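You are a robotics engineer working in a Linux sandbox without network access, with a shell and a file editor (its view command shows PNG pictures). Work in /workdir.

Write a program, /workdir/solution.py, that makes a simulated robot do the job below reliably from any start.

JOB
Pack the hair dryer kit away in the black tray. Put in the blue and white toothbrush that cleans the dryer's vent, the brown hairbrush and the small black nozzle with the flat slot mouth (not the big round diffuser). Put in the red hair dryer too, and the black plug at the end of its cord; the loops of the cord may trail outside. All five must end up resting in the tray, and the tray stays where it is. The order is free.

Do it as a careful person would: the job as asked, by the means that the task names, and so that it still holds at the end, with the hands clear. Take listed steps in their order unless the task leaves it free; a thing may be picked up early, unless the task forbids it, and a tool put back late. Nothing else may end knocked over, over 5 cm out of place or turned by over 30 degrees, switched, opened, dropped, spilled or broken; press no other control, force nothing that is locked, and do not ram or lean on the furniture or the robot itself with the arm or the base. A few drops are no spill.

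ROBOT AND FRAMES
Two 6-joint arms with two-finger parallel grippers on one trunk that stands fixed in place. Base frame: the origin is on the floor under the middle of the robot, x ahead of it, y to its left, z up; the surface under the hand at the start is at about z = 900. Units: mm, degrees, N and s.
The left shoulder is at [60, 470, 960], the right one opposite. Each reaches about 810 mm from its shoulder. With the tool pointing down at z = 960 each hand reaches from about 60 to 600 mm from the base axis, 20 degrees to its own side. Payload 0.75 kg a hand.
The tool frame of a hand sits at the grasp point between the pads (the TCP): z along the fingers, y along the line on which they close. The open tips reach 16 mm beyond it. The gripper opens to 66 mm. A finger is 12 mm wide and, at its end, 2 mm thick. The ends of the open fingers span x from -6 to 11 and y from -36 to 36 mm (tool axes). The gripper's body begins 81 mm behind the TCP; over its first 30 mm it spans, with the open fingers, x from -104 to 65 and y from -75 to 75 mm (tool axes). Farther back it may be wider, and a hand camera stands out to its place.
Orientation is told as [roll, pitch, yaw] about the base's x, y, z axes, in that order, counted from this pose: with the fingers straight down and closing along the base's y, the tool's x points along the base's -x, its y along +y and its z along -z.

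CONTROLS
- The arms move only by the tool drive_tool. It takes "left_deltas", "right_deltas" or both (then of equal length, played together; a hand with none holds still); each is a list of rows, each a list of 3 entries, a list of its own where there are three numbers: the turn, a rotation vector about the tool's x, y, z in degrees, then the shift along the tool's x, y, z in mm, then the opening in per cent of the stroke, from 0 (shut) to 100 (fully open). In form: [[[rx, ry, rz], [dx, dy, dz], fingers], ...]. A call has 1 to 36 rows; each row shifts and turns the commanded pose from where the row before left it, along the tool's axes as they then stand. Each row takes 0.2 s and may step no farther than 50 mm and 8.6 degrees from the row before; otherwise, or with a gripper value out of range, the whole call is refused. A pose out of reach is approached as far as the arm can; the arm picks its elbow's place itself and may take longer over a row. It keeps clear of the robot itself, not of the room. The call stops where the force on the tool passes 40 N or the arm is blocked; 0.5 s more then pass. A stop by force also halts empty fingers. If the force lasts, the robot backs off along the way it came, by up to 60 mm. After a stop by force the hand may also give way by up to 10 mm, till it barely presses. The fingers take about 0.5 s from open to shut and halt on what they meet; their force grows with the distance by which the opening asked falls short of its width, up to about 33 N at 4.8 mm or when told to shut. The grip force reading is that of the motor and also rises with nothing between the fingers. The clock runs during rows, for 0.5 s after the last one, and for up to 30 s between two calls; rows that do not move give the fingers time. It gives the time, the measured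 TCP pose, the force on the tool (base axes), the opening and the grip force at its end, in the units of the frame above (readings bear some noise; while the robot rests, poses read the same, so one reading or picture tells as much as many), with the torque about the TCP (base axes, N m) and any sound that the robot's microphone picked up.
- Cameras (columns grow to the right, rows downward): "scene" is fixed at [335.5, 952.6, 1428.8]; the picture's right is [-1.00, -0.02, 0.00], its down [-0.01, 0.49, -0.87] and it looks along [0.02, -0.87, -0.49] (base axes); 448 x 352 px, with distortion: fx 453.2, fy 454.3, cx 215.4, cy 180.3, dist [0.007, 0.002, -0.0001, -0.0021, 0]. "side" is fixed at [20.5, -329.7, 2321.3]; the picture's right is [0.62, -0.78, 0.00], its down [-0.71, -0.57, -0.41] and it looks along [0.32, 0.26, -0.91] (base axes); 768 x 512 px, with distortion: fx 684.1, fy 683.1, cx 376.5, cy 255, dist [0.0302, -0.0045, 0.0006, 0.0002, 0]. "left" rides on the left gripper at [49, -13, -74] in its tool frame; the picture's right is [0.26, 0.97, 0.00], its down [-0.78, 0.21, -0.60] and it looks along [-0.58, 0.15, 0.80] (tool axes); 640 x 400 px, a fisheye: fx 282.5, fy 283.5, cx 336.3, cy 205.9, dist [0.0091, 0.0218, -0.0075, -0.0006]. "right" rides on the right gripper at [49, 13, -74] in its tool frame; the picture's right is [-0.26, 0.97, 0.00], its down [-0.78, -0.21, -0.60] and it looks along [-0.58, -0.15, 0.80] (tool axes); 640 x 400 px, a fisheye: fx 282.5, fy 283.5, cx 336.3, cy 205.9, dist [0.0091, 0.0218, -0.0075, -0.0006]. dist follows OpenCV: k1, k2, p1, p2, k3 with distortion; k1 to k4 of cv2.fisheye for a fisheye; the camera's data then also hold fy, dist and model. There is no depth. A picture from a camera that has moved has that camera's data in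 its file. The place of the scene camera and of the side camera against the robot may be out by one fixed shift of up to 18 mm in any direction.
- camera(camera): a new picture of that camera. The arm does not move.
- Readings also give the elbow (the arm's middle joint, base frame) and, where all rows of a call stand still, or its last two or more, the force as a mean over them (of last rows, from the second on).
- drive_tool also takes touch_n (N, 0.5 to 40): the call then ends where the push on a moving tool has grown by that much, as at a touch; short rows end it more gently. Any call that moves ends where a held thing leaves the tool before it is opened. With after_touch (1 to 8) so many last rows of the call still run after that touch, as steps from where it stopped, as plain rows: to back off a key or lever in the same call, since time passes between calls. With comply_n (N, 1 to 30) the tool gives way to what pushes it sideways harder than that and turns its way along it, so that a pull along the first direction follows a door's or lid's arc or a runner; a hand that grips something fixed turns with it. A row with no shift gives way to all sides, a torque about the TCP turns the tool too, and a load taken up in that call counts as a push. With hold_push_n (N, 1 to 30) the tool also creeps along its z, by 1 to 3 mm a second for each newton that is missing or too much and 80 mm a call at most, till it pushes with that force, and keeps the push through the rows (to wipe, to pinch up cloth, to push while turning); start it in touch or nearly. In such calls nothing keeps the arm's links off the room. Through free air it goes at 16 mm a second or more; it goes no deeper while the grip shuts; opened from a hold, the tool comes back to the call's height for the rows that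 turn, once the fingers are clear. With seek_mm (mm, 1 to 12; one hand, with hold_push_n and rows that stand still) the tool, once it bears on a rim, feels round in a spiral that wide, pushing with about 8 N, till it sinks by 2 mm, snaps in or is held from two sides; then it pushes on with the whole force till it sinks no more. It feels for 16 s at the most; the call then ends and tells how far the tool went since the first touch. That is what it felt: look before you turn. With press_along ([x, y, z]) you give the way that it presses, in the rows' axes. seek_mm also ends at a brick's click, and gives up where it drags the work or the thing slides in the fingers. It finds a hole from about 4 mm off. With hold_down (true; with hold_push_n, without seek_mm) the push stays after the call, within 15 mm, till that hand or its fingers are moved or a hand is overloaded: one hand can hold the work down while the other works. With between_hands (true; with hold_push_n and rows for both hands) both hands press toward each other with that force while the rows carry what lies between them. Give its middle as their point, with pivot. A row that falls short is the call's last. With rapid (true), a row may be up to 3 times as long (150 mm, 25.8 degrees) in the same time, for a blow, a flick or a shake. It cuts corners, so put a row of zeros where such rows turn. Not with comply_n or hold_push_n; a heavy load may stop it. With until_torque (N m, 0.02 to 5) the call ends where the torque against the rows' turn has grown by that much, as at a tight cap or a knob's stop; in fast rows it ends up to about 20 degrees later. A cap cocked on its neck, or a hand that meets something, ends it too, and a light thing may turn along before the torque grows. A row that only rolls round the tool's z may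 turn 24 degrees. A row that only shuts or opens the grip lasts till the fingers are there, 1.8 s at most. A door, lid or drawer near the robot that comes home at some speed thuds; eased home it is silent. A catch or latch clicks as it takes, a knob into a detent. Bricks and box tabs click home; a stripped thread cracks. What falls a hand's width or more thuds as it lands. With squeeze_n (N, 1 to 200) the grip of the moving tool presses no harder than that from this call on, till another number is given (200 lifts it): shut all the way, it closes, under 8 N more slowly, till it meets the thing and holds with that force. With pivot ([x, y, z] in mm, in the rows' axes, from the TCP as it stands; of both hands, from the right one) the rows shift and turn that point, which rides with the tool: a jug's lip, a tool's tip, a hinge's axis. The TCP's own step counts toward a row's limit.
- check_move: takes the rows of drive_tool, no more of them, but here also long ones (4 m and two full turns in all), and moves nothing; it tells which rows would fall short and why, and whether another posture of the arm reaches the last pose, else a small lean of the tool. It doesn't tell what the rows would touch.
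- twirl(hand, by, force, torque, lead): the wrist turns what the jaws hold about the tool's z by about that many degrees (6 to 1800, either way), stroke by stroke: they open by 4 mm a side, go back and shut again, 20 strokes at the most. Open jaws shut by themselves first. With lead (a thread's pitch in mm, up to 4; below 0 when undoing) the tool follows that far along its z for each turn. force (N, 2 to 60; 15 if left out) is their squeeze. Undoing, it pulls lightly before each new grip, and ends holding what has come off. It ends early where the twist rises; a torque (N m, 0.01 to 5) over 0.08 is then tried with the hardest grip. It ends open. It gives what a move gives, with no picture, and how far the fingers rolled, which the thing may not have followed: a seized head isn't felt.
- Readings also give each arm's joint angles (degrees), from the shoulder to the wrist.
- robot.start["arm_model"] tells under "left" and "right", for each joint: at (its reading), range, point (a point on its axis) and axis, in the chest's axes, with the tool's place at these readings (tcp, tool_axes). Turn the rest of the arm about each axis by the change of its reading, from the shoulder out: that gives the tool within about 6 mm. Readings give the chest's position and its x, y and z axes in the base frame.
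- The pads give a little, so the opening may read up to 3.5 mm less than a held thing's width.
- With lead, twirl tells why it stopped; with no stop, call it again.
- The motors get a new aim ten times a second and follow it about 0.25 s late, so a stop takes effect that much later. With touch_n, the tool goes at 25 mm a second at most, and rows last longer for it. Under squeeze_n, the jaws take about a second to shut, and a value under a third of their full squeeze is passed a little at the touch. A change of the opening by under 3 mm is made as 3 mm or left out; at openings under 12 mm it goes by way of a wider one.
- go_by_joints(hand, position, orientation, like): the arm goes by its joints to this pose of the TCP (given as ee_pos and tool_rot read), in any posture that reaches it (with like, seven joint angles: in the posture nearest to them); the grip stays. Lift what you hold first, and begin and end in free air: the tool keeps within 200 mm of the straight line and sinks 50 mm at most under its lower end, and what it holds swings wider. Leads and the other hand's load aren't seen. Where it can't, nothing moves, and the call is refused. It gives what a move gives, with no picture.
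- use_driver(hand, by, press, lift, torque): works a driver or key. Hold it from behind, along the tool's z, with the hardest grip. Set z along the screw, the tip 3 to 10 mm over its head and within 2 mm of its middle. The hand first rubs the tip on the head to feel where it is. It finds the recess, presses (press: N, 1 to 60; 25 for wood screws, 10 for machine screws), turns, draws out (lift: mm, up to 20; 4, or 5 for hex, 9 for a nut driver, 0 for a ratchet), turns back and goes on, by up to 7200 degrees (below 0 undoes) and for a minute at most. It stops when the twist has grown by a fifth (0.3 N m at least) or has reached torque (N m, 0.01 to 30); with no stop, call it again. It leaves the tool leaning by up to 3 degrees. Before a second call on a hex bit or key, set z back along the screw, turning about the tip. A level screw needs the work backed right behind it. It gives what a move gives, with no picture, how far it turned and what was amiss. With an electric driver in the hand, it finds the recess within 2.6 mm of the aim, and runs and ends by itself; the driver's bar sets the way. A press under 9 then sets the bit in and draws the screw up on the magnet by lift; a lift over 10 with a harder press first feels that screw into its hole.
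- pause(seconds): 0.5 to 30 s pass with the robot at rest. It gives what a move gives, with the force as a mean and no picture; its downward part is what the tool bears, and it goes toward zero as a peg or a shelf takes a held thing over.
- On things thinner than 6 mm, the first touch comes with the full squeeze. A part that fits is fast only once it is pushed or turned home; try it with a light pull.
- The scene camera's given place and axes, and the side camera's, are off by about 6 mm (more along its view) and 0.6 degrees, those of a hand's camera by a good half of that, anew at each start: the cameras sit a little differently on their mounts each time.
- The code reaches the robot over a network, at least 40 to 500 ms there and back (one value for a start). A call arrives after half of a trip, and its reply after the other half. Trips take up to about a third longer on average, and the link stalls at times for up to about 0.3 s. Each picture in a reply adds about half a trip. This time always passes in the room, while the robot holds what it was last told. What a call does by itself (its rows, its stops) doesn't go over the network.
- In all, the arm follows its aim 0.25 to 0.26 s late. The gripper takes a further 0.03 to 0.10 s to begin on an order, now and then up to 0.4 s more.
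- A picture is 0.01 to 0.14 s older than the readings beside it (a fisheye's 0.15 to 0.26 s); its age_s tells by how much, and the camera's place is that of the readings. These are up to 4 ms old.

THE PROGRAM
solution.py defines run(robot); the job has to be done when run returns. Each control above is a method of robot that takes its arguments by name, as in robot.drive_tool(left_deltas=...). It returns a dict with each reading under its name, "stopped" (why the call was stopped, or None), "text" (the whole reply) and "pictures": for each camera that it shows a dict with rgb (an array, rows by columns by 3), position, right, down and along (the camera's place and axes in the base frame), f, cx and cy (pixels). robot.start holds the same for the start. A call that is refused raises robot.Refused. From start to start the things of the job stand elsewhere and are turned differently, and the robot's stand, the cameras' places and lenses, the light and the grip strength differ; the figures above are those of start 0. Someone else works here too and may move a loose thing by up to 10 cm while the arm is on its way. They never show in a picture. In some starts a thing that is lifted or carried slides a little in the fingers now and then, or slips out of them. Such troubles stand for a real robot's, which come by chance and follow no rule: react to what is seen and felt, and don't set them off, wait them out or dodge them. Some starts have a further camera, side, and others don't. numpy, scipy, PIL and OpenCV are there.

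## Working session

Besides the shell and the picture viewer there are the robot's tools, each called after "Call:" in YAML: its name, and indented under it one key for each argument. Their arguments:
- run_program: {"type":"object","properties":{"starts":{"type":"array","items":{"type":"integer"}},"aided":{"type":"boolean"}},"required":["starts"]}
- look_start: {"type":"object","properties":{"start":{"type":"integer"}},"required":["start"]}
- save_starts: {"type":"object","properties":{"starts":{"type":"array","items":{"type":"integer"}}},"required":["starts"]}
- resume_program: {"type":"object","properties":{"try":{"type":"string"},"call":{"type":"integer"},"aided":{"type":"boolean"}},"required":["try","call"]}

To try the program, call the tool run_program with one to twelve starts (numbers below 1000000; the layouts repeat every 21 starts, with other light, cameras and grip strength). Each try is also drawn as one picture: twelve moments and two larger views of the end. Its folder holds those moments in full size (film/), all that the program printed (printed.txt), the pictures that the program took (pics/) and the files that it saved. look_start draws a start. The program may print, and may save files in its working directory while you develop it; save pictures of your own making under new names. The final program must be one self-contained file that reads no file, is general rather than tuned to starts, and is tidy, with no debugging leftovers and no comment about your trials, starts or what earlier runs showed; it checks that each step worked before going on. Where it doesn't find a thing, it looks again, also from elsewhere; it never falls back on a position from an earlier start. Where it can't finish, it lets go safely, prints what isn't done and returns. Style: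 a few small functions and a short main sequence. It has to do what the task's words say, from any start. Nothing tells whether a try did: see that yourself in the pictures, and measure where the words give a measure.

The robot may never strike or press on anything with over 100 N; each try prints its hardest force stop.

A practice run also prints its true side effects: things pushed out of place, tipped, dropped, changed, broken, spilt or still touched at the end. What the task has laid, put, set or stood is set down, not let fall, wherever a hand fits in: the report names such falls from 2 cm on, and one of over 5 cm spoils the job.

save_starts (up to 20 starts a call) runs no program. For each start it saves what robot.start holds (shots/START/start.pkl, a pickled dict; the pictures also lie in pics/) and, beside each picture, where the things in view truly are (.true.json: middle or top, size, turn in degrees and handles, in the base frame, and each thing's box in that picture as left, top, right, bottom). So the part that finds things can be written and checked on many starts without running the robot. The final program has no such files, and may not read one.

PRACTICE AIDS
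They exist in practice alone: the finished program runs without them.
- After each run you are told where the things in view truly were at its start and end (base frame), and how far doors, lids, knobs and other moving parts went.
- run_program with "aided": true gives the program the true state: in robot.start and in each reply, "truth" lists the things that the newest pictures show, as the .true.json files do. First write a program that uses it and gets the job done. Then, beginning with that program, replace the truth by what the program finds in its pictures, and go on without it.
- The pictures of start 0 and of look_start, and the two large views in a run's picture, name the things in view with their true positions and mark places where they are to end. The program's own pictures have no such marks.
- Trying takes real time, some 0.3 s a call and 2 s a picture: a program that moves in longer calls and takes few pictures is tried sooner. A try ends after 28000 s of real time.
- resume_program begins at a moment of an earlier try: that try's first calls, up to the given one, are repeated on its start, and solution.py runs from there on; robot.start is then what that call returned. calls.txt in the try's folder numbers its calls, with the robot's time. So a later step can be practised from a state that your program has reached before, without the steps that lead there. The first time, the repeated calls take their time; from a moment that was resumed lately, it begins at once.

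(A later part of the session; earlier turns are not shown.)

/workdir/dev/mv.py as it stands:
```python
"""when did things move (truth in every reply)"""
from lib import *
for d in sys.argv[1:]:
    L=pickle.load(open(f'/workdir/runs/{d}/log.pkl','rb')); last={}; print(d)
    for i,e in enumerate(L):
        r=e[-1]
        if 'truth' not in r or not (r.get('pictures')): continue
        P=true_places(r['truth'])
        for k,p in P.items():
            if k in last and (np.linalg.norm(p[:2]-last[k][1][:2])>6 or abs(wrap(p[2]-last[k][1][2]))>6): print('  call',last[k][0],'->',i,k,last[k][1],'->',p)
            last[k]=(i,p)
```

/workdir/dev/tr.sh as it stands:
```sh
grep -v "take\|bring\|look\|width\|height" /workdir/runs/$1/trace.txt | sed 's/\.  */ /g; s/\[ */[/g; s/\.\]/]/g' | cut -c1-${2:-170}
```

Call:
run_program:
  starts: [159,168,169,171,172,174,176,178,179,180,183,188]
  aided: true

```text
start 159: the program ran to its end; ended at 739 s after 359 calls; force stops 0; side effects: none; picture: runs/020_start159/film.png
truly, at the start (base frame, mm): toothbrush middle [588.0, 359.0, 908.0], turned 11.0 degrees; accessory tray middle [520.0, 130.0, 910.0], turned -90.0 degrees; hairbrush middle [518.0, 559.0, 920.0], turned -53.0 degrees; concentrator nozzle middle [369.0, 315.0, 928.0], turned 178.0 degrees; hair dryer plug middle [426.0, -40.0, 909.0], turned 92.0 degrees; hair dryer middle [650.0, -336.0, 921.0], turned 130.0 degrees; comb middle [450.0, 1050.0, 902.0], turned -90.0 degrees; hair dryer cord middle [491.0, -216.0, 905.0]
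truly, at the end (base frame, mm): toothbrush middle [425.0, 156.0, 912.0], turned -60.0 degrees; accessory tray middle [520.0, 130.0, 910.0], turned -90.0 degrees; hairbrush middle [568.0, 201.0, 924.0], turned -10.0 degrees; concentrator nozzle middle [394.0, 114.0, 932.0], turned -31.0 degrees; hair dryer plug middle [384.0, 62.0, 912.0], turned 87.0 degrees; hair dryer middle [542.0, 73.0, 931.0], turned -116.0 degrees
truly, parts that move: outlet switch turns from -12 (shut) to 12 (open) degrees: -12 at the start, -12 to -12 on the way, -12 at the end; hair dryer switch slides from 0 (shut) to 22 (open) mm: 0 at the start, 0 to 0 on the way, 0 at the end; fan wheel turns from 0 (shut) to 360 (open) degrees: -2.7 at the start, -2.7 to -1.7 on the way, -1.7 at the end
Done: all five things lie in the tray.

start 168: the program ran to its end; ended at 549 s after 297 calls; force stops 0; side effects: none; picture: runs/020_start168/film.png
truly, at the start (base frame, mm): toothbrush middle [550.0, 330.0, 908.0], turned -18.0 degrees; accessory tray middle [470.0, 130.0, 910.0], turned -90.0 degrees; hairbrush middle [342.0, 440.0, 920.0], turned -12.0 degrees; concentrator nozzle middle [373.0, 330.0, 928.0], turned -122.0 degrees; hair dryer plug middle [376.0, -40.0, 909.0], turned 92.0 degrees; hair dryer middle [600.0, -336.0, 921.0], turned 130.0 degrees; hair dryer cord middle [441.0, -216.0, 905.0]; hair dryer switch middle [620.0, -301.0, 942.0], slid to 0.0 (shut 0.0, open 22.0); fan wheel middle [664.0, -345.0, 939.0], turned to 0.0 degrees (shut 0.0, open 360.0)
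truly, at the end (base frame, mm): toothbrush middle [402.0, 188.0, 912.0], turned -9.0 degrees; accessory tray middle [469.0, 125.0, 910.0], turned -89.0 degrees; hairbrush middle [530.0, 189.0, 924.0], turned -20.0 degrees; concentrator nozzle middle [373.0, 108.0, 932.0], turned 150.0 degrees; hair dryer plug middle [347.0, 50.0, 913.0], turned 95.0 degrees; hair dryer middle [480.0, 65.0, 930.0], turned -111.0 degrees; outlet switch middle [646.0, 695.0, 1017.0], turned to -12.0 degrees (shut -12.0, open 12.0); hair dryer cord middle [388.0, -158.0, 909.0]
truly, parts that move: hair dryer switch slides from 0 (shut) to 22 (open) mm: 0 at the start, 0 to 0 on the way, 0 at the end; fan wheel turns from 0 (shut) to 360 (open) degrees: 0 at the start, -0.6 to 0 on the way, -0.6 at the end; outlet switch turns from -12 (shut) to 12 (open) degrees: -12 at the start, -12 to -12 on the way, -12 at the end
Done: all five things lie in the tray.

start 169: the program ran to its end; ended at 943 s after 395 calls; force stops 0; side effects: none; picture: runs/020_start169/film.png
truly, at the start (base frame, mm): toothbrush middle [546.0, 265.0, 908.0], turned -16.0 degrees; accessory tray middle [470.0, 80.0, 910.0], turned -90.0 degrees; hairbrush middle [470.0, 493.0, 920.0], turned -36.0 degrees; concentrator nozzle middle [364.0, 280.0, 928.0], turned 154.0 degrees; hair dryer plug middle [376.0, -90.0, 909.0], turned 92.0 degrees; hair dryer middle [600.0, -386.0, 921.0], turned 130.0 degrees; hair dryer cord middle [440.0, -266.0, 905.0]
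truly, at the end (base frame, mm): toothbrush middle [332.0, 100.0, 912.0], turned 80.0 degrees; accessory tray middle [469.0, 77.0, 910.0], turned -90.0 degrees; hairbrush middle [525.0, 156.0, 924.0], turned -11.0 degrees; concentrator nozzle middle [384.0, 42.0, 932.0], turned 53.0 degrees; hair dryer plug middle [338.0, -23.0, 912.0], turned 101.0 degrees; hair dryer middle [484.0, 36.0, 930.0], turned -106.0 degrees; outlet switch middle [646.0, 645.0, 1017.0], turned to -12.0 degrees (shut -12.0, open 12.0); hair dryer cord middle [397.0, -208.0, 909.0]
truly, parts that move: hair dryer switch slides from 0 (shut) to 22 (open) mm: 0 at the start, 0 to 0 on the way, 0 at the end; outlet switch turns from -12 (shut) to 12 (open) degrees: -12 at the start, -12 to -12 on the way, -12 at the end; fan wheel turns from 0 (shut) to 360 (open) degrees: 0.1 at the start, -1.1 to 0.1 on the way, -1.1 at the end
Trying again: the toothbrush is not where it was.
Done: all five things lie in the tray.

start 171: the program ran to its end; ended at 586 s after 307 calls; force stops 0; side effects: none; picture: runs/020_start171/film.png
truly, at the start (base frame, mm): toothbrush middle [581.0, 319.0, 908.0], turned -81.0 degrees; accessory tray middle [470.0, 30.0, 910.0], turned -90.0 degrees; hairbrush middle [369.0, 388.0, 920.0], turned 29.0 degrees; concentrator nozzle middle [340.0, 236.0, 928.0], turned -151.0 degrees; hair dryer plug middle [376.0, -140.0, 909.0], turned 92.0 degrees; hair dryer middle [600.0, -436.0, 921.0], turned 130.0 degrees; hair dryer cord middle [440.0, -316.0, 905.0]
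truly, at the end (base frame, mm): toothbrush middle [372.0, 59.0, 912.0], turned -58.0 degrees; accessory tray middle [470.0, 30.0, 910.0], turned -90.0 degrees; hairbrush middle [517.0, 103.0, 924.0], turned -10.0 degrees; concentrator nozzle middle [354.0, -1.0, 932.0], turned -31.0 degrees; hair dryer plug middle [341.0, -62.0, 912.0], turned 105.0 degrees; hair dryer middle [491.0, -26.0, 929.0], turned -108.0 degrees; hair dryer cord middle [400.0, -252.0, 909.0]; outlet switch middle [646.0, 595.0, 1017.0], turned to -12.0 degrees (shut -12.0, open 12.0)
truly, parts that move: hair dryer switch slides from 0 (shut) to 22 (open) mm: 0 at the start, 0 to 0 on the way, 0 at the end; outlet switch turns from -12 (shut) to 12 (open) degrees: -12 at the start, -12 to -12 on the way, -12 at the end; fan wheel turns from 0 (shut) to 360 (open) degrees: -1.4 at the start, -1.4 to -1.4 on the way, -1.4 at the end
Done: all five things lie in the tray.

start 172: the program ran to its end; ended at 914 s after 413 calls; force stops 0; side effects: none; picture: runs/020_start172/film.png
truly, at the start (base frame, mm): toothbrush middle [575.0, 280.0, 908.0], turned 27.0 degrees; accessory tray middle [567.0, 79.0, 910.0], turned -89.0 degrees; hairbrush middle [501.0, 498.0, 920.0], turned -106.0 degrees; concentrator nozzle middle [419.0, 275.0, 928.0], turned 0.0 degrees; hair dryer plug middle [426.0, -90.0, 909.0], turned 92.0 degrees; hair dryer middle [650.0, -386.0, 921.0], turned 130.0 degrees; hair dryer cord middle [490.0, -266.0, 905.0]; outlet switch middle [696.0, 645.0, 1017.0], turned to -12.0 degrees (shut -12.0, open 12.0)
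truly, at the end (base frame, mm): toothbrush middle [600.0, 186.0, 912.0], turned 1.0 degrees; accessory tray middle [564.0, 72.0, 910.0], turned -93.0 degrees; hairbrush middle [595.0, 122.0, 924.0], turned -12.0 degrees; concentrator nozzle middle [443.0, 80.0, 932.0], turned 27.0 degrees; hair dryer plug middle [422.0, 13.0, 913.0], turned 89.0 degrees; hair dryer middle [559.0, 15.0, 930.0], turned -118.0 degrees; hair dryer cord middle [457.0, -202.0, 909.0]; outlet switch middle [696.0, 645.0, 1017.0], turned to -12.0 degrees (shut -12.0, open 12.0)
truly, parts that move: outlet switch turns from -12 (shut) to 12 (open) degrees: -12 at the start, -12 to -12 on the way, -12 at the end; hair dryer switch slides from 0 (shut) to 22 (open) mm: 0 at the start, 0 to 0 on the way, 0 at the end; fan wheel turns from 0 (shut) to 360 (open) degrees: -1.9 at the start, -3.1 to -1.8 on the way, -3 at the end
Trying again: the hairbrush is not where it was.
Done: all five things lie in the tray.

start 174: the program ran to its end; ended at 702 s after 359 calls; force stops 0; side effects: none; picture: runs/020_start174/film.png
truly, at the start (base frame, mm): toothbrush middle [585.0, 340.0, 908.0], turned -16.0 degrees; accessory tray middle [520.0, 130.0, 910.0], turned -90.0 degrees; hairbrush middle [432.0, 483.0, 920.0], turned 150.0 degrees; concentrator nozzle middle [372.0, 344.0, 928.0], turned 4.0 degrees; hair dryer plug middle [426.0, -40.0, 909.0], turned 92.0 degrees; hair dryer middle [650.0, -336.0, 921.0], turned 130.0 degrees; hair dryer cord middle [491.0, -216.0, 905.0]; outlet switch middle [696.0, 695.0, 1017.0], turned to -12.0 degrees (shut -12.0, open 12.0)
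truly, at the end (base frame, mm): toothbrush middle [423.0, 159.0, 912.0], turned -49.0 degrees; accessory tray middle [520.0, 130.0, 910.0], turned -90.0 degrees; hairbrush middle [546.0, 213.0, 924.0], turned -11.0 degrees; concentrator nozzle middle [396.0, 106.0, 932.0], turned 150.0 degrees; hair dryer plug middle [407.0, 53.0, 913.0], turned 93.0 degrees; hair dryer middle [553.0, 75.0, 930.0], turned -117.0 degrees; outlet switch middle [696.0, 695.0, 1017.0], turned to -12.0 degrees (shut -12.0, open 12.0)
truly, parts that move: outlet switch turns from -12 (shut) to 12 (open) degrees: -12 at the start, -12 to -12 on the way, -12 at the end; hair dryer switch slides from 0 (shut) to 22 (open) mm: 0 at the start, 0 to 0 on the way, 0 at the end; fan wheel turns from 0 (shut) to 360 (open) degrees: -1.1 at the start, -1.1 to 0.2 on the way, 0.2 at the end
Trying again: the hairbrush is not where it was.
Done: all five things lie in the tray.

start 176: the program ran to its end; ended at 663 s after 353 calls; force stops 0; side effects: none; picture: runs/020_start176/film.png
truly, at the start (base frame, mm): toothbrush middle [566.0, 301.0, 908.0], turned 9.0 degrees; accessory tray middle [520.0, 130.0, 910.0], turned -90.0 degrees; hairbrush middle [592.0, 493.0, 920.0], turned -93.0 degrees; concentrator nozzle middle [372.0, 342.0, 928.0], turned -166.0 degrees; hair dryer plug middle [426.0, -40.0, 909.0], turned 92.0 degrees; hair dryer middle [650.0, -336.0, 921.0], turned 130.0 degrees; hair dryer cord middle [491.0, -216.0, 905.0]
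truly, at the end (base frame, mm): toothbrush middle [562.0, 220.0, 912.0], turned -8.0 degrees; accessory tray middle [520.0, 124.0, 910.0], turned -89.0 degrees; hairbrush middle [574.0, 172.0, 924.0], turned -19.0 degrees; concentrator nozzle middle [409.0, 183.0, 932.0], turned -1.0 degrees; hair dryer plug middle [388.0, 59.0, 913.0], turned 86.0 degrees; hair dryer middle [504.0, 61.0, 930.0], turned -113.0 degrees; outlet switch middle [696.0, 695.0, 1017.0], turned to -12.0 degrees (shut -12.0, open 12.0); hair dryer cord middle [419.0, -159.0, 910.0]
truly, parts that move: outlet switch turns from -12 (shut) to 12 (open) degrees: -12 at the start, -12 to -12 on the way, -12 at the end; hair dryer switch slides from 0 (shut) to 22 (open) mm: 0 at the start, 0 to 0 on the way, 0 at the end; right grey cupboard door turns from 0 (shut) to 108 (open) degrees: 0 at the start, 0 to 0 on the way, 0 at the end; fan wheel turns from 0 (shut) to 360 (open) degrees: -8.6 at the start, -8.6 to -5.8 on the way, -5.8 at the end
Trying again: the toothbrush is not where it was.
Done: all five things lie in the tray.

start 178: the program ran to its end; ended at 740 s after 310 calls; force stops 0; side effects: none; picture: runs/020_start178/film.png
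truly, at the start (base frame, mm): toothbrush middle [632.0, 270.0, 908.0], turned 163.0 degrees; accessory tray middle [520.0, 80.0, 910.0], turned -90.0 degrees; hairbrush middle [381.0, 433.0, 920.0], turned 46.0 degrees; concentrator nozzle middle [484.0, 272.0, 928.0], turned 120.0 degrees; hair dryer plug middle [426.0, -90.0, 909.0], turned 92.0 degrees; hair dryer middle [650.0, -386.0, 921.0], turned 130.0 degrees; hair dryer cord middle [491.0, -266.0, 905.0]
truly, at the end (base frame, mm): toothbrush middle [575.0, 169.0, 912.0], turned 180.0 degrees; accessory tray middle [520.0, 80.0, 910.0], turned -90.0 degrees; hairbrush middle [477.0, 136.0, 924.0], turned -180.0 degrees; concentrator nozzle middle [404.0, 58.0, 932.0], turned -30.0 degrees; hair dryer plug middle [396.0, -9.0, 913.0], turned 89.0 degrees; hair dryer middle [522.0, 0.0, 930.0], turned -112.0 degrees; hair dryer cord middle [435.0, -219.0, 909.0]; outlet switch middle [696.0, 645.0, 1017.0], turned to -12.0 degrees (shut -12.0, open 12.0)
truly, parts that move: hair dryer switch slides from 0 (shut) to 22 (open) mm: 0 at the start, 0 to 0 on the way, 0 at the end; outlet switch turns from -12 (shut) to 12 (open) degrees: -12 at the start, -12 to -12 on the way, -12 at the end; fan wheel turns from 0 (shut) to 360 (open) degrees: 0 at the start, -0.6 to 0 on the way, -0.6 at the end
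Not done: not seen in the tray: hair dryer.

start 179: the program ran to its end; ended at 772 s after 395 calls; force stops 0; side effects: none; picture: runs/020_start179/film.png
truly, at the start (base frame, mm): toothbrush middle [631.0, 320.0, 908.0], turned -11.0 degrees; accessory tray middle [447.0, 137.0, 910.0], turned 91.0 degrees; hairbrush middle [397.0, 476.0, 920.0], turned 23.0 degrees; concentrator nozzle middle [444.0, 331.0, 928.0], turned -83.0 degrees; hair dryer plug middle [426.0, -40.0, 909.0], turned 92.0 degrees; hair dryer middle [650.0, -336.0, 921.0], turned 130.0 degrees; hair dryer cord middle [491.0, -216.0, 905.0]
truly, at the end (base frame, mm): toothbrush middle [307.0, 135.0, 909.0], turned 81.0 degrees; accessory tray middle [447.0, 137.0, 910.0], turned 91.0 degrees; hairbrush middle [452.0, 219.0, 924.0], turned -170.0 degrees; concentrator nozzle middle [370.0, 102.0, 932.0], turned 150.0 degrees; hair dryer plug middle [337.0, 49.0, 912.0], turned 102.0 degrees; hair dryer middle [481.0, 87.0, 930.0], turned -112.0 degrees; hair dryer cord middle [409.0, -143.0, 909.0]; outlet switch middle [696.0, 695.0, 1017.0], turned to -12.0 degrees (shut -12.0, open 12.0); fan wheel middle [460.0, 149.0, 943.0], turned to 1.5 degrees (shut 0.0, open 360.0)
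truly, parts that move: outlet switch turns from -12 (shut) to 12 (open) degrees: -12 at the start, -12 to -12 on the way, -12 at the end; hair dryer switch slides from 0 (shut) to 22 (open) mm: 0 at the start, 0 to 0 on the way, 0 at the end; fan wheel turns from 0 (shut) to 360 (open) degrees: 0.3 at the start, 0.3 to 1.5 on the way, 1.5 at the end
Trying again: the left arm stopped: stopped in row 3 (left hand): the held thing left the tool; the commanded pose is now the measured one.
Done: all five things lie in the tray.

start 180: the program ran to its end; ended at 631 s after 336 calls; force stops 0; side effects: none; picture: runs/020_start180/film.png
truly, at the start (base frame, mm): toothbrush middle [588.0, 359.0, 908.0], turned 11.0 degrees; accessory tray middle [520.0, 130.0, 910.0], turned -90.0 degrees; hairbrush middle [518.0, 559.0, 920.0], turned -53.0 degrees; concentrator nozzle middle [369.0, 315.0, 928.0], turned 178.0 degrees; hair dryer plug middle [426.0, -40.0, 909.0], turned 92.0 degrees; hair dryer middle [650.0, -336.0, 921.0], turned 130.0 degrees; hair dryer cord middle [491.0, -216.0, 905.0]; comb middle [450.0, 1050.0, 902.0], turned -90.0 degrees
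truly, at the end (base frame, mm): toothbrush middle [457.0, 215.0, 912.0], turned 2.0 degrees; accessory tray middle [521.0, 125.0, 910.0], turned -89.0 degrees; hairbrush middle [570.0, 168.0, 924.0], turned -8.0 degrees; concentrator nozzle middle [393.0, 153.0, 932.0], turned -150.0 degrees; hair dryer plug middle [376.0, 77.0, 913.0], turned 85.0 degrees; hair dryer middle [488.0, 59.0, 929.0], turned -111.0 degrees; hair dryer cord middle [413.0, -153.0, 910.0]
truly, parts that move: outlet switch turns from -12 (shut) to 12 (open) degrees: -12 at the start, -12 to -12 on the way, -12 at the end; hair dryer switch slides from 0 (shut) to 22 (open) mm: 0 at the start, 0 to 0 on the way, 0 at the end; fan wheel turns from 0 (shut) to 360 (open) degrees: -0.9 at the start, -0.9 to 0.9 on the way, 0.9 at the end
Done: all five things lie in the tray.

start 183: the program ran to its end; ended at 608 s after 296 calls; force stops 0; side effects: none; picture: runs/020_start183/film.png
truly, at the start (base frame, mm): toothbrush middle [648.0, 315.0, 908.0], turned 14.0 degrees; accessory tray middle [520.0, 130.0, 910.0], turned -90.0 degrees; hairbrush middle [517.0, 502.0, 920.0], turned 29.0 degrees; concentrator nozzle middle [344.0, 317.0, 928.0], turned -138.0 degrees; hair dryer plug middle [426.0, -40.0, 909.0], turned 92.0 degrees; hair dryer middle [650.0, -336.0, 921.0], turned 130.0 degrees; hair dryer cord middle [491.0, -216.0, 905.0]
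truly, at the end (base frame, mm): toothbrush middle [586.0, 218.0, 912.0], turned 0.0 degrees; accessory tray middle [520.0, 130.0, 910.0], turned -90.0 degrees; hairbrush middle [567.0, 171.0, 924.0], turned -9.0 degrees; concentrator nozzle middle [401.0, 148.0, 932.0], turned -60.0 degrees; hair dryer plug middle [390.0, 46.0, 913.0], turned 90.0 degrees; hair dryer middle [502.0, 46.0, 930.0], turned -112.0 degrees; hair dryer cord middle [421.0, -161.0, 909.0]; outlet switch middle [696.0, 695.0, 1017.0], turned to -12.0 degrees (shut -12.0, open 12.0)
truly, parts that move: outlet switch turns from -12 (shut) to 12 (open) degrees: -12 at the start, -12 to -12 on the way, -12 at the end; hair dryer switch slides from 0 (shut) to 22 (open) mm: 0 at the start, 0 to 0 on the way, 0 at the end; fan wheel turns from 0 (shut) to 360 (open) degrees: 0 at the start, -1.9 to 0 on the way, -1.9 at the end
Not done: not seen in the tray: hair dryer.

start 188: the program ran to its end; ended at 955 s after 514 calls; force stops 0; side effects: tray was pushed out of place; picture: runs/020_start188/film.png
truly, at the start (base frame, mm): toothbrush middle [540.0, 321.0, 908.0], turned 161.0 degrees; accessory tray middle [448.0, 129.0, 910.0], turned -91.0 degrees; hairbrush middle [464.0, 475.0, 920.0], turned -39.0 degrees; concentrator nozzle middle [294.0, 344.0, 928.0], turned -60.0 degrees; hair dryer plug middle [376.0, -40.0, 909.0], turned 92.0 degrees; hair dryer middle [600.0, -336.0, 921.0], turned 130.0 degrees; hair dryer cord middle [441.0, -216.0, 905.0]; hair dryer switch middle [620.0, -301.0, 942.0], slid to 0.0 (shut 0.0, open 22.0)
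truly, at the end (base frame, mm): toothbrush middle [374.0, 115.0, 914.0], turned -71.0 degrees; accessory tray middle [447.0, 72.0, 910.0], turned -103.0 degrees; hairbrush middle [515.0, 129.0, 924.0], turned -19.0 degrees; concentrator nozzle middle [331.0, 97.0, 932.0], turned 136.0 degrees; hair dryer plug middle [291.0, 42.0, 912.0], turned 91.0 degrees; hair dryer middle [466.0, 7.0, 930.0], turned -129.0 degrees; outlet switch middle [646.0, 695.0, 1017.0], turned to -12.0 degrees (shut -12.0, open 12.0); hair dryer cord middle [356.0, -176.0, 909.0]
truly, parts that move: hair dryer switch slides from 0 (shut) to 22 (open) mm: 0 at the start, 0 to 0 on the way, 0 at the end; outlet switch turns from -12 (shut) to 12 (open) degrees: -12 at the start, -12 to -12 on the way, -12 at the end; fan wheel turns from 0 (shut) to 360 (open) degrees: 0.4 at the start, -0.2 to 0.5 on the way, 0.5 at the end
Trying again: the toothbrush is not where it was.
Done: all five things lie in the tray.
```

```bash
cd /workdir/dev; python mv.py 020_start188; bash tr.sh 020_start188 150; grep "probe\|PLAN" ../runs/020_start188/trace.txt | cut -c1-100
```

```text
020_start188
  call 70 -> 89 plug [ 376.  -40. -178.] -> [ 327.   46. -176.]
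  call 112 -> 139 hair dryer [ 620.4 -311.3  -58.8] -> [431.1  88.9  57.2]
  call 112 -> 139 plug [ 327.   46. -176.] -> [ 306.   64. -169.]
  call 161 -> 183 tray [448. 129.  -1.] -> [450.  71. -13.]
  call 161 -> 183 hair dryer [431.1  88.9  57.2] -> [424.9  35.8  45. ]
  call 161 -> 183 plug [ 306.   64. -169.] -> [ 294.   43. -177.]
  call 161 -> 183 toothbrush [560.8 313.8 161. ] -> [587.8 207.9 172. ]
  call 161 -> 183 hairbrush [440.7 493.9 -39. ] -> [480.1 219.6  -5. ]
  call 267 -> 279 toothbrush [587.8 207.9 172. ] -> [585.4 202.8 158. ]
  call 267 -> 279 hairbrush [480.1 219.6  -5. ] -> [486.2 263.7  -7. ]
  call 301 -> 320 toothbrush [585.4 202.8 158. ] -> [635.3 188.7 166. ]
  call 301 -> 320 hairbrush [486.2 263.7  -7. ] -> [488.6 137.8 -19. ]
  call 406 -> 433 hair dryer [424.9  35.8  45. ] -> [439.   24.3  42.1]
  call 406 -> 433 toothbrush [635.3 188.7 166. ] -> [366.8 135.8 -71. ]
  call 456 -> 483 nozzle [294. 344. -60.] -> [331.  97. 136.]
survey [448.8 133.4  -0.2] 2537 TRUE [448 129 -1] [-0.4  0.5 -0.2 -0.8  1.4 -0.4  0 -0.1  0.1] [56.1 -12.1 -78 ] [1 0.4 -0.2 -1.4 -1.5  0.5 -0.2 -0.3 
   note hair dryer [632 -305 -62] TRUE [620 -311 -59] | 0.61 [632 -305 -62] 0.45 [624 -312 -54] 0.42 [651 -436 124]
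   note hairbrush [433 500 -40] TRUE [441 494 -39] | 0.68 [433 500 -40] 0.68 [434 500 -40] 0.31 [578 380 142]
   note toothbrush [567 317 162] TRUE [561 314 161] | 0.85 [567 317 162] 0.84 [566 318 162] 0.81 [312 -11 -6]
   note nozzle [292 348 -60] TRUE [294 344 -60] | 0.89 [292 348 -60] 0.89 [292 348 -60] 0.89 [292 348 -60]
   note plug [382 -36 -176] TRUE [376 -40 -178] | 0.87 [382 -36 -176] 0.87 [382 -36 -176] 0.85 [381 -36 -176]
PLAN plug right 13.0 grasp [0 18.3 180 20 4 ] goal [328.5  53.8 189.8] [-120 -80 189.8]
   note plug [380 -36 -176] TRUE [376 -40 -178] | 0.75 [380 -36 -176] 0.75 [380 -36 -176] 0.29 [454 3 6]
   note plug [379 -37 -178] TRUE [376 -40 -178] | 0.77 [379 -37 -178] 0.77 [379 -37 -178] 0.58 [322 -40 4]
   probe plug tilt 93 z 947.0 lift 37.7 rest 909.3
   probe plug tilt 93 z 945.0 lift 35.7 rest 909.3
   tray [448.8 133.6  -0.3] 975 TRUE [448 129 -1]
   note plug [331 48 -176] TRUE [327 46 -176] | 0.45 [331 48 -176] 0.44 [331 48 -176] 0.22 [270 28 88]
PLAN hair dryer right 24.0 grasp [0 30 0 40 16] goal [428.6  93.7  59.7] [-20 -40 59.7]
   note hair dryer [632 -309 -62] TRUE [620 -311 -59] | 0.60 [632 -310 -62] 0.60 [632 -309 -62] 0.35 [613 -363 4]
   note hair dryer [631 -304 -56] TRUE [620 -311 -59] | 0.45 [631 -304 -56] 0.45 [631 -303 -54] 0.29 [722 -368 -116]
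   probe hair dryer tilt 98 z 958.0 lift 35.4 rest 922.6
   probe hair dryer tilt 98 z 955.0 lift 34.3 rest 920.7
   tray [448.8 132.8  -0.5] 876 TRUE [448 129 -1]
   note hair dryer [432 99 54] TRUE [431 89 57] | 0.49 [432 99 54] 0.48 [432 100 54] 0.34 [534 169 -120]
   note plug [310 67 -168] TRUE [306 64 -169] | 0.62 [310 67 -168] 0.22 [431 117 -64] 0.22 [270 26 90]
PLAN hairbrush left 13.6 grasp [0 22.1  0 -5 -8 ] goal [469.7 222.6 349.5] [20 90 349.5]
   note hairbrush [432 503 -38] TRUE [441 494 -39] | 0.79 [432 503 -38] 0.79 [432 503 -38] 0.29 [407 523 142]
   note hairbrush [432 502 -38] TRUE [441 494 -39] | 0.82 [432 502 -38] 0.82 [432 502 -38] 0.29 [408 522 142]
   probe hairbrush tilt 14 z 944.0 lift 35.7 rest 908.3
   probe hairbrush tilt 8 z 950.0 lift 36.1 rest 913.9
   tray [462.3  98 -1 ] 167 TRUE [450 71 -13]
   note hair dryer [517 112 -114] TRUE [425 36 45] | 0.50 [517 112 -114] 0.40 [403 54 28] 0.14 [349 31 -172]
   note hairbrush [482 221 -4] TRUE [480 220 -5] | 0.69 [482 221 -4] 0.69 [480 221 -3] 0.61 [482 223 -4]
   note plug 0 TRUE [294 43 -177] | 0.32 [263 27 74] 0.31 [262 23 68] 0.24 [405 32 60]
survey [452 74.7 -12.7] 2178 TRUE [450 71 -13] [-0.5  0.4 -0.2 -0.7  1.3 -0.6 -0 -0.1  0.1] [55.7 -12.4 -77.4] [0.9  0.4 -0.2 -1.5 -1.5  0.8 -0.2 -0.3
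   note plug [297 44 -176] TRUE [294 43 -177] | 0.51 [297 44 -176] 0.33 [240 -471 96] 0.33 [240 -471 96]
PLAN hairbrush left 48.4 grasp [8 11.4 180 0 0 ] aside -10
   note hairbrush [473 222 -6] TRUE [480 220 -5] | 0.49 [473 222 -6] 0.49 [474 222 -6] 0.28 [524 245 -126]
   note hairbrush [472 222 -6] TRUE [480 220 -5] | 0.44 [472 222 -6] 0.44 [472 222 -6] 0.24 [438 221 -178]
   push 45 [1.1 -1.2  6 0.1 -0.7  0.2]
   push 30 [-2.6 -0.3  0.5 -0.5  0 -0 ]
   push 18 [0.5  0.2 -1.1  0.1  0.2 -0.2]
   push 10 [0.5  0.2  0.4  0.1 -0 -0.1]
   push 4 [-0.5  0.6  0.4  0.2  0.2  0.1]
   push 0 [0.2  0.2  0.6 -0.1  0 0.2]
   push [3 28.4 -2.1 -0.3  0.1  0.1] [3.1 29.8]
   tray [452.3  74.8 -12.3] 861 TRUE [450 71 -13]
   note hair dryer [431 30 48] TRUE [425 36 45] | 0.61 [431 30 48] 0.33 [530 106 -130] 0.32 [512 119 -124]
   note hairbrush [481 267 -6] TRUE [486 264 -7] | 0.72 [481 267 -6] 0.37 [365 226 -24] 0.27 [492 266 154]
   note plug [298 44 -176] TRUE [294 43 -177] | 0.42 [298 44 -176] 0.42 [298 44 -176] 0.25 [388 7 56]
PLAN hairbrush left 10.6 grasp [8 22.5  0 5 -8 ] goal [479.2 150.8 337.7] [10 80 337.7]
   note hairbrush [480 269 -6] TRUE [486 264 -7] | 0.81 [480 269 -6] 0.81 [480 269 -6] 0.31 [454 272 172]
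   note hairbrush [479 269 -6] TRUE [486 264 -7] | 0.79 [479 269 -6] 0.79 [479 269 -6] 0.32 [450 272 174]
   probe hairbrush tilt 4 z 958.0 lift 37.1 rest 920.9
   probe hairbrush tilt 4 z 956.0 lift 35.8 rest 920.2
   tray [452.2  75.3 -12.4] 845 TRUE [450 71 -13]
   note hair dryer [426 35 46] TRUE [425 36 45] | 0.41 [426 35 46] 0.41 [426 34 46] 0.27 [526 100 -142]
   note hairbrush [484 145 -18] TRUE [489 138 -19] | 0.84 [484 145 -18] 0.84 [484 145 -18] 0.47 [382 235 -38]
   note plug [298 43 -178] TRUE [294 43 -177] | 0.40 [298 43 -178] 0.39 [299 43 -178] 0.27 [388 10 56]
PLAN toothbrush left 27.0 grasp [0 14 180 0 0] goal [370.7 123.8 117.6] [-90 30 117.6]
   note toothbrush 0 TRUE [635 189 166] | 0.39 [468 237 -18] 0.37 [618 418 62] 0.36 [608 223 -176]
TROUBLE the toothbrush is not where it was
survey [451.1  75.7 -12.5] 2496 TRUE [450 71 -13] [-0.4  0.4 -0.3 -0.8  1.5 -0.5  0 -0.1  0.1] [55.8 -12.3 -77.2] [1 0.4 -0.2 -1.5 -1.5  0.8 -0.2 -0.3
   note toothbrush [649 190 168] TRUE [635 189 166] | 0.74 [649 190 168] 0.73 [648 190 168] 0.72 [340 -54 44]
PLAN toothbrush left 64.5 grasp [-50 17.3 180 40 0 ] goal [366.6 156 287.5] [-100 60 287.5]
   note toothbrush [644 191 166] TRUE [635 189 166] | 0.56 [644 191 166] 0.56 [644 191 166] 0.56 [577 198 -16]
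   note toothbrush [652 188 164] TRUE [635 189 166] | 0.59 [652 188 164] 0.58 [652 188 164] 0.50 [663 185 -18]
   probe toothbrush tilt 96 z 949.0 lift 43.4 rest 905.6
   probe toothbrush tilt 97 z 944.0 lift 38.1 rest 905.9
   tray [447.8  76.3 -12 ] 798 TRUE [447 72 -13]
   note hair dryer [442 23 44] TRUE [439 24 42] | 0.54 [442 23 44] 0.48 [434 29 44] 0.20 [509 94 -156]
   note hairbrush [481 147 -18] TRUE [487 139 -19] | 0.83 [481 147 -18] 0.83 [481 146 -18] 0.31 [453 157 158]
   note toothbrush [369 147 -70] TRUE [367 136 -71] | 0.83 [369 147 -70] 0.80 [368 149 -70] 0.80 [376 130 112]
   note plug [296 43 -178] TRUE [291 42 -179] | 0.42 [296 43 -178] 0.41 [295 43 -178] 0.33 [374 92 -76]
PLAN nozzle left 1.0 grasp [0 19 180 0 0] goal [330.5 101.2 138 ] [-120 0 138]
   note nozzle [292 347 -60] TRUE [294 344 -60] | 0.87 [292 347 -60] 0.87 [292 347 -60] 0.87 [292 347 -60]
   note nozzle [294 344 -58] TRUE [294 344 -60] | 0.91 [294 344 -58] 0.90 [294 343 -60] 0.90 [294 343 -60]
   probe nozzle tilt 0 z 963.0 lift 35.6 rest 927.4
   probe nozzle tilt 0 z 962.0 lift 34.9 rest 927.1
   tray [448.2  76.2 -12.2] 896 TRUE [447 72 -13]
   note hair dryer [442 23 44] TRUE [439 24 42] | 0.42 [442 23 44] 0.42 [442 23 44] 0.36 [533 105 -128]
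   note hairbrush [481 147 -18] TRUE [487 139 -19] | 0.84 [481 146 -18] 0.84 [481 147 -18] 0.37 [382 219 -74]
   note toothbrush [369 146 -70] TRUE [367 136 -71] | 0.97 [369 146 -70] 0.97 [369 146 -70] 0.85 [273 148 -106]
   note nozzle [348 109 -244] TRUE [331 97 136] | 0.62 [348 109 -244] 0.61 [349 109 -244] 0.58 [332 100 -222]
   note plug [296 44 -178] TRUE [291 42 -179] | 0.40 [296 44 -178] 0.40 [296 44 -178] 0.31 [364 87 -58]
PLAN plug right 13.0 grasp [  0.   18.3 180.   20.    4. ] goal [328.5  53.8 189.8] [-120.   -80.   
   probe plug tilt 93 z 947.0 lift 37.7 rest 909.3
   probe plug tilt 93 z 945.0 lift 35.7 rest 909.3
PLAN hair dryer right 24.0 grasp [ 0. 30.  0. 40. 16.] goal [428.6  93.7  59.7] [-20.  -40.   59.7]
   probe hair dryer tilt 98 z 958.0 lift 35.4 rest 922.6
   probe hair dryer tilt 98 z 955.0 lift 34.3 rest 920.7
PLAN hairbrush left 13.6 grasp [ 0.  22.1  0.  -5.  -8. ] goal [469.7 222.6 349.5] [ 20.   90.  349.
   probe hairbrush tilt 14 z 944.0 lift 35.7 rest 908.3
   probe hairbrush tilt 8 z 950.0 lift 36.1 rest 913.9
PLAN hairbrush left 48.4 grasp [  8.   11.4 180.    0.    0. ] aside -10
PLAN hairbrush left 10.6 grasp [ 8.  22.5  0.   5.  -8. ] goal [479.2 150.8 337.7] [ 10.   80.  337.
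   probe hairbrush tilt 4 z 958.0 lift 37.1 rest 920.9
   probe hairbrush tilt 4 z 956.0 lift 35.8 rest 920.2
PLAN toothbrush left 27.0 grasp [  0.  14. 180.   0.   0.] goal [370.7 123.8 117.6] [-90.   30.  117
PLAN toothbrush left 64.5 grasp [-50.   17.3 180.   40.    0. ] goal [366.6 156.  287.5] [-100.    6
   probe toothbrush tilt 96 z 949.0 lift 43.4 rest 905.6
   probe toothbrush tilt 97 z 944.0 lift 38.1 rest 905.9
PLAN nozzle left 1.0 grasp [  0.  19. 180.   0.   0.] goal [330.5 101.2 138. ] [-120.    0.  138.]
   probe nozzle tilt 0 z 963.0 lift 35.6 rest 927.4
   probe nozzle tilt 0 z 962.0 lift 34.9 rest 927.1
```

```bash
cd /workdir/dev; bash tr.sh 020_start178 150 | grep -i "dryer\|tray"; bash tr.sh 020_start183 150 | grep -i "dryer\|tray"
```

```text
   note hair dryer [682 -358 -62] TRUE [670 -361 -59] | 0.57 [682 -358 -62] 0.42 [707 -470 100] 0.32 [694 -372 -60]
   tray [523.5  83.1   0.4] 983 TRUE [520 80 0]
PLAN hair dryer right 25.2 grasp [0 33.5  0 40 24 ] goal [493.9  12.9  60.4] [-30 -70 60.4]
   note hair dryer [686 -364 -60] TRUE [670 -361 -59] | 0.69 [686 -364 -60] 0.69 [686 -364 -60] 0.36 [668 -422 10]
   note hair dryer [684 -360 -60] TRUE [670 -361 -59] | 0.53 [684 -360 -60] 0.53 [684 -360 -60] 0.18 [664 -323 116]
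   probe hair dryer tilt 98 z 957.0 lift 33.9 rest 923.1
   probe hair dryer tilt 98 z 958.0 lift 36.0 rest 922.0
   tray [523.7  83.1   0.2] 800 TRUE [520 80 0]
   note hair dryer [494 15 56] TRUE [491 8 60] | 0.56 [494 15 56] 0.56 [494 15 56] 0.39 [597 87 -128]
   tray [523.1  83.6   0.5] 877 TRUE [520 80 0]
   note hair dryer [495 8 60] TRUE [491 8 60] | 0.42 [495 8 60] 0.42 [495 8 60] 0.26 [582 92 -126]
   tray [523.1  83.8   0.5] 855 TRUE [520 80 0]
   note hair dryer [496 8 60] TRUE [491 9 60] | 0.56 [496 8 60] 0.56 [496 8 60] 0.31 [577 100 -120]
   tray [523 83.1   0.4] 950 TRUE [520 80 0]
   note hair dryer [496 10 60] TRUE [491 9 60] | 0.49 [496 10 60] 0.49 [496 10 60] 0.35 [578 102 -118]
   note hair dryer [688 -306 -62] TRUE [670 -311 -59] | 0.63 [688 -306 -62] 0.42 [714 -439 128] 0.41 [696 -316 -64]
   tray [528.3 134.2   0.5] 793 TRUE [520 130 0]
PLAN hair dryer right 45.7 grasp [0 35 0 40 28] goal [479 53.8  60.5] [-50 -80 60.5]
   note hair dryer [688 -309 -62] TRUE [670 -311 -59] | 0.73 [688 -310 -62] 0.73 [688 -309 -62] 0.34 [668 -368 10]
   note hair dryer [686 -307 -62] TRUE [670 -311 -59] | 0.57 [686 -307 -62] 0.56 [686 -305 -58] 0.16 [660 -264 122]
   probe hair dryer tilt 100 z 957.0 lift 33.6 rest 923.4
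   probe hair dryer tilt 100 z 955.0 lift 34.7 rest 920.3
   tray [527.8 133.6   0.3] 667 TRUE [520 130 0]
   note hair dryer [478 64 55] TRUE [472 55 59] | 0.53 [478 64 55] 0.52 [479 63 56] 0.37 [580 137 -120]
   tray [528 134.2   0.5] 850 TRUE [520 130 0]
   note hair dryer [481 54 60] TRUE [472 55 59] | 0.60 [481 54 60] 0.56 [479 56 57] 0.25 [551 155 -112]
   tray [528.1 134.1   0.6] 834 TRUE [520 130 0]
   note hair dryer [481 54 60] TRUE [472 55 59] | 0.59 [481 54 60] 0.59 [481 54 60] 0.30 [569 136 -130]
   tray [527.9 134.1   0.6] 888 TRUE [520 130 0]
   note hair dryer [480 55 60] TRUE [472 55 59] | 0.50 [480 55 60] 0.50 [480 55 60] 0.34 [566 145 -120]
```

View /workdir/runs/020_start188/film.png

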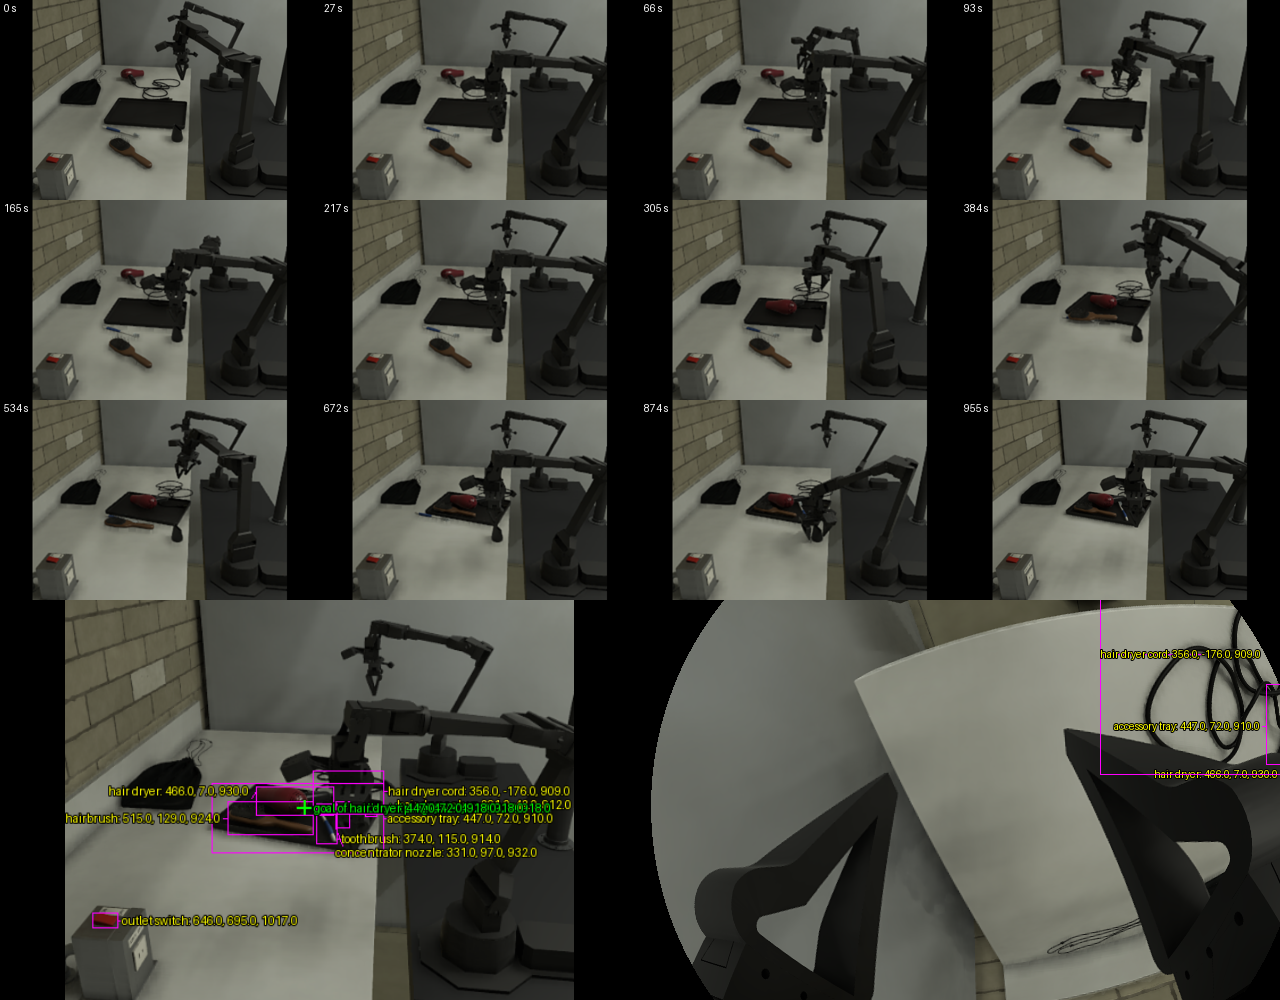

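```bash
cd /workdir/runs; for n in hairbrush toothbrush "hair dryer" plug nozzle; do echo "== $n"; for d in 020_*; do awk -v d=${d#020_} -v n="$n" '/^PLAN/{on=index($0,"PLAN " n)==1; if(on){s=$0; sub(/.*grasp/,"",s); sub(/goal.*/,"",s); gsub(/  +/," ",s); printf "\n%s %s", d, s}} /width/{if(on) printf " w%s", $2} /probe/{if(on){s=$0; sub(/.*tilt/,"",s); split(s,a," "); printf " | tilt %s rest %s", a[1], a[7]}}' $d/trace.txt; done | grep tilt; done
```

```text
== hairbrush
start159  [ 0. 22.1 0. 15. -4. ]  w24.1 | tilt 3 rest 920.4 | tilt 3 rest 918.5
start168  [-15. 20.7 0. 5. -4. ]  w26.0 | tilt 3 rest 920.2 | tilt 4 rest 922.5
start169  [ 8. 19.8 180. 0. 4. ]  w24.0 | tilt 5 rest 918.9 | tilt 7 rest 918.0
start171  [ 0. 21.5 0. 10. -4. ]  w24.2 | tilt 2 rest 919.9 | tilt 2 rest 921.8
start172  [-15. 22.1 0. 15. -4. ]  w26.2 | tilt 3 rest 920.3 | tilt 3 rest 918.4
start174  [ 8. 18.8 180. -10. 0. ]  w25.6 | tilt 2 rest 920.3 | tilt 2 rest 919.2
start176  [ 0. 20.7 0. 5. -4. ]  w24.8 | tilt 1 rest 921.6 | tilt 2 rest 920.0
start178  [ 8. 22.5 180. 5. -8. ]  w23.0 | tilt 4 rest 920.0 | tilt 3 rest 918.8
start179  [ 8. 20.3 180. -5. -4. ]  w25.8 | tilt 1 rest 920.0 | tilt 2 rest 921.1
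start180  [ 0. 21.5 0. 10. -4. ]  w24.4 | tilt 3 rest 920.3 | tilt 3 rest 917.7
start183  [ 8. 21.5 0. 10. -4. ]  w23.4 | tilt 3 rest 919.4 | tilt 2 rest 919.7
start188  [ 0. 22.1 0. -5. -8. ]  w24.5 | tilt 14 rest 908.3 | tilt 8 rest 913.9
start188  [ 8. 22.5 0. 5. -8. ]  w24.2 | tilt 4 rest 920.9 | tilt 4 rest 920.2
== toothbrush
start159  [ 0. 14. 180. 0. 0.]  w12.9 | tilt 0 rest 908.5 | tilt 1 rest 908.0
start168  [ 0. 14. 0. 0. 0.]  w13.5 | tilt 2 rest 909.0 | tilt 2 rest 909.7
start169  [ 0. 15.7 0. 10. 0. ]  w13.2 | tilt 0 rest 908.4 | tilt 4 rest 909.2
start171  [ 0. 14. 0. 0. 0.]  w13.6 | tilt 3 rest 908.8 | tilt 2 rest 908.6
start172  [ 0. 16.8 0. 20. 0. ]  w13.3 | tilt 19 rest 894.1 | tilt 14 rest 898.0
start174  [ 0. 14. 0. 0. 0.]  w13.7 | tilt 8 rest 909.0 | tilt 8 rest 907.8
start176  [20. 15.7 0. 10. 0. ]  w11.1 | tilt 13 rest 911.1 | tilt 13 rest 909.4
start178  [ 0. 17.4 180. 30. 0. ]  w14.0 | tilt 1 rest 908.7 | tilt 1 rest 907.5
start179  [40. 17.1 0. 25. 0. ]  w6.9 | tilt 174 rest 905.9 | tilt 175 rest 904.4
start180  [ 0. 14. 0. 0. 0.]  w13.7 | tilt 5 rest 909.5 | tilt 5 rest 908.3
start183  [-25. 15.7 0. 10. 0. ]  w13.7 | tilt 3 rest 909.5 | tilt 3 rest 910.0
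start188  [-50. 17.3 180. 40. 0. ]  w7.2 | tilt 96 rest 905.6 | tilt 97 rest 905.9
== hair dryer
start159  [ 0. 35. 0. 40. 28.]  w36.0 | tilt 97 rest 923.0 | tilt 98 rest 922.5
start159  [ 0. 28.7 0. 0. -20. ]  w33.6 | tilt 99 rest 932.8 | tilt 99 rest 931.5
start168  [ 0. 25.9 0. 40. 8. ]  w32.5 | tilt 98 rest 920.9 | tilt 99 rest 921.8
start169  [ 0. 25.9 0. 40. 8. ]  w32.4 | tilt 98 rest 921.9 | tilt 98 rest 921.8
start171  [ 0. 23.5 0. 25. 4. ]  w32.5 | tilt 98 rest 920.8 | tilt 100 rest 923.4
start172  [ 0. 33.5 0. 40. 24. ]  w36.5 | tilt 100 rest 922.0 | tilt 104 rest 918.9
start172  [ 0. 28. 0. 40. -12.]  w33.4 | tilt 98 rest 930.9 | tilt 98 rest 931.1
start174  [ 0. 35. 0. 40. 28.]  w35.5 | tilt 98 rest 922.1 | tilt 98 rest 924.8
start174  [ 0. 28.7 0. 0. -20. ]  w34.0 | tilt 97 rest 932.1 | tilt 97 rest 930.4
start176  [ 0. 35. 0. 40. 28.]  w35.9 | tilt 98 rest 924.0 | tilt 97 rest 924.9
start176  [ 0. 27.2 0. -5. -16. ]  w33.3 | tilt 98 rest 931.5 | tilt 98 rest 931.9
start178  [ 0. 33.5 0. 40. 24. ]  w35.8 | tilt 98 rest 923.1 | tilt 98 rest 922.0
start179  [ 0. 35. 0. 40. 28.]  w36.1 | tilt 98 rest 922.3 | tilt 99 rest 923.5
start179  [ 0. 25. 0. 0. -12.]  w32.2 | tilt 99 rest 933.6 | tilt 98 rest 932.6
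start180  [ 0. 35. 0. 40. 28.]  w36.1 | tilt 98 rest 923.9 | tilt 98 rest 924.3
start180  [ 0. 29.5 0. 5. -20. ]  w33.3 | tilt 99 rest 929.0 | tilt 98 rest 929.4
start183  [ 0. 35. 0. 40. 28.]  w36.7 | tilt 100 rest 923.4 | tilt 100 rest 920.3
start188  [ 0. 30. 0. 40. 16.]  w35.2 | tilt 98 rest 922.6 | tilt 98 rest 920.7
== plug
start159  [ 0. 20.2 180. 40. 8. ]  w22.0 | tilt 93 rest 908.3 | tilt 93 rest 908.6
start168  [ 0. 18.8 180. 30. 4. ]  w23.0 | tilt 93 rest 907.8 | tilt 93 rest 908.6
start169  [ 0. 17.8 180. 15. 4. ]  w23.5 | tilt 93 rest 909.3 | tilt 93 rest 907.8
start171  [ 0. 14. 0. 0. 0.]  w22.6 | tilt 93 rest 910.2 | tilt 93 rest 909.6
start172  [ 0. 18.8 180. 30. 4. ]  w23.3 | tilt 93 rest 908.5 | tilt 93 rest 908.7
start174  [ 0. 20.2 180. 40. 8. ]  w22.3 | tilt 93 rest 908.0 | tilt 93 rest 909.4
start176  [ 0. 18.8 180. 40. 4. ]  w21.5 | tilt 93 rest 909.1 | tilt 94 rest 908.5
start178  [ 0. 18.3 180. 20. 4. ]  w23.3 | tilt 93 rest 909.3 | tilt 93 rest 909.3
start179  [ 0. 18.3 180. 20. 4. ]  w23.2 | tilt 93 rest 909.2 | tilt 93 rest 910.0
start180  [ 0. 20.2 180. 40. 8. ]  w22.4 | tilt 93 rest 908.9 | tilt 93 rest 907.9
start183  [ 0. 20.2 180. 40. 8. ]  w23.0 | tilt 93 rest 909.3 | tilt 93 rest 908.7
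start188  [ 0. 18.3 180. 20. 4. ]  w23.8 | tilt 93 rest 909.3 | tilt 93 rest 909.3
== nozzle
start159  [ 0. 21.4 180. 5. -4. ]  w46.2 | tilt 1 rest 929.5 | tilt 1 rest 929.1
start168  [ 0. 19. 0. 0. 0.]  w46.8 | tilt 0 rest 928.3 | tilt 0 rest 929.3
start169  [ 0. 19. 0. 0. 0.]  w47.0 | tilt 1 rest 927.9 | tilt 0 rest 929.9
start171  [ 0. 19.7 180. 10. 0. ]  w46.8 | tilt 0 rest 928.5 | tilt 0 rest 928.8
start172  [ 0. 20.5 180. 0. 4. ]  w45.8 | tilt 1 rest 928.5 | tilt 0 rest 927.3
start174  [ 0. 19. 180. 0. 0.]  w46.2 | tilt 0 rest 928.3 | tilt 0 rest 927.0
start176  [ 0. 19. 0. 0. 0.]  w46.6 | tilt 0 rest 928.4 | tilt 0 rest 927.1
start178  [ 0. 21.4 180. 5. 4. ]  w46.4 | tilt 0 rest 928.5 | tilt 0 rest 927.7
start179  [ 0. 19.7 180. 10. 0. ]  w46.7 | tilt 0 rest 927.8 | tilt 0 rest 927.8
start180  [ 0. 19. -25. 0. 0.]  w47.3 | tilt 0 rest 928.2 | tilt 1 rest 929.1
start183  [ 0. 19. 180. 0. 0.]  w46.8 | tilt 0 rest 929.9 | tilt 0 rest 928.8
start188  [ 0. 19. 180. 0. 0.]  w46.5 | tilt 0 rest 927.4 | tilt 0 rest 927.1
```

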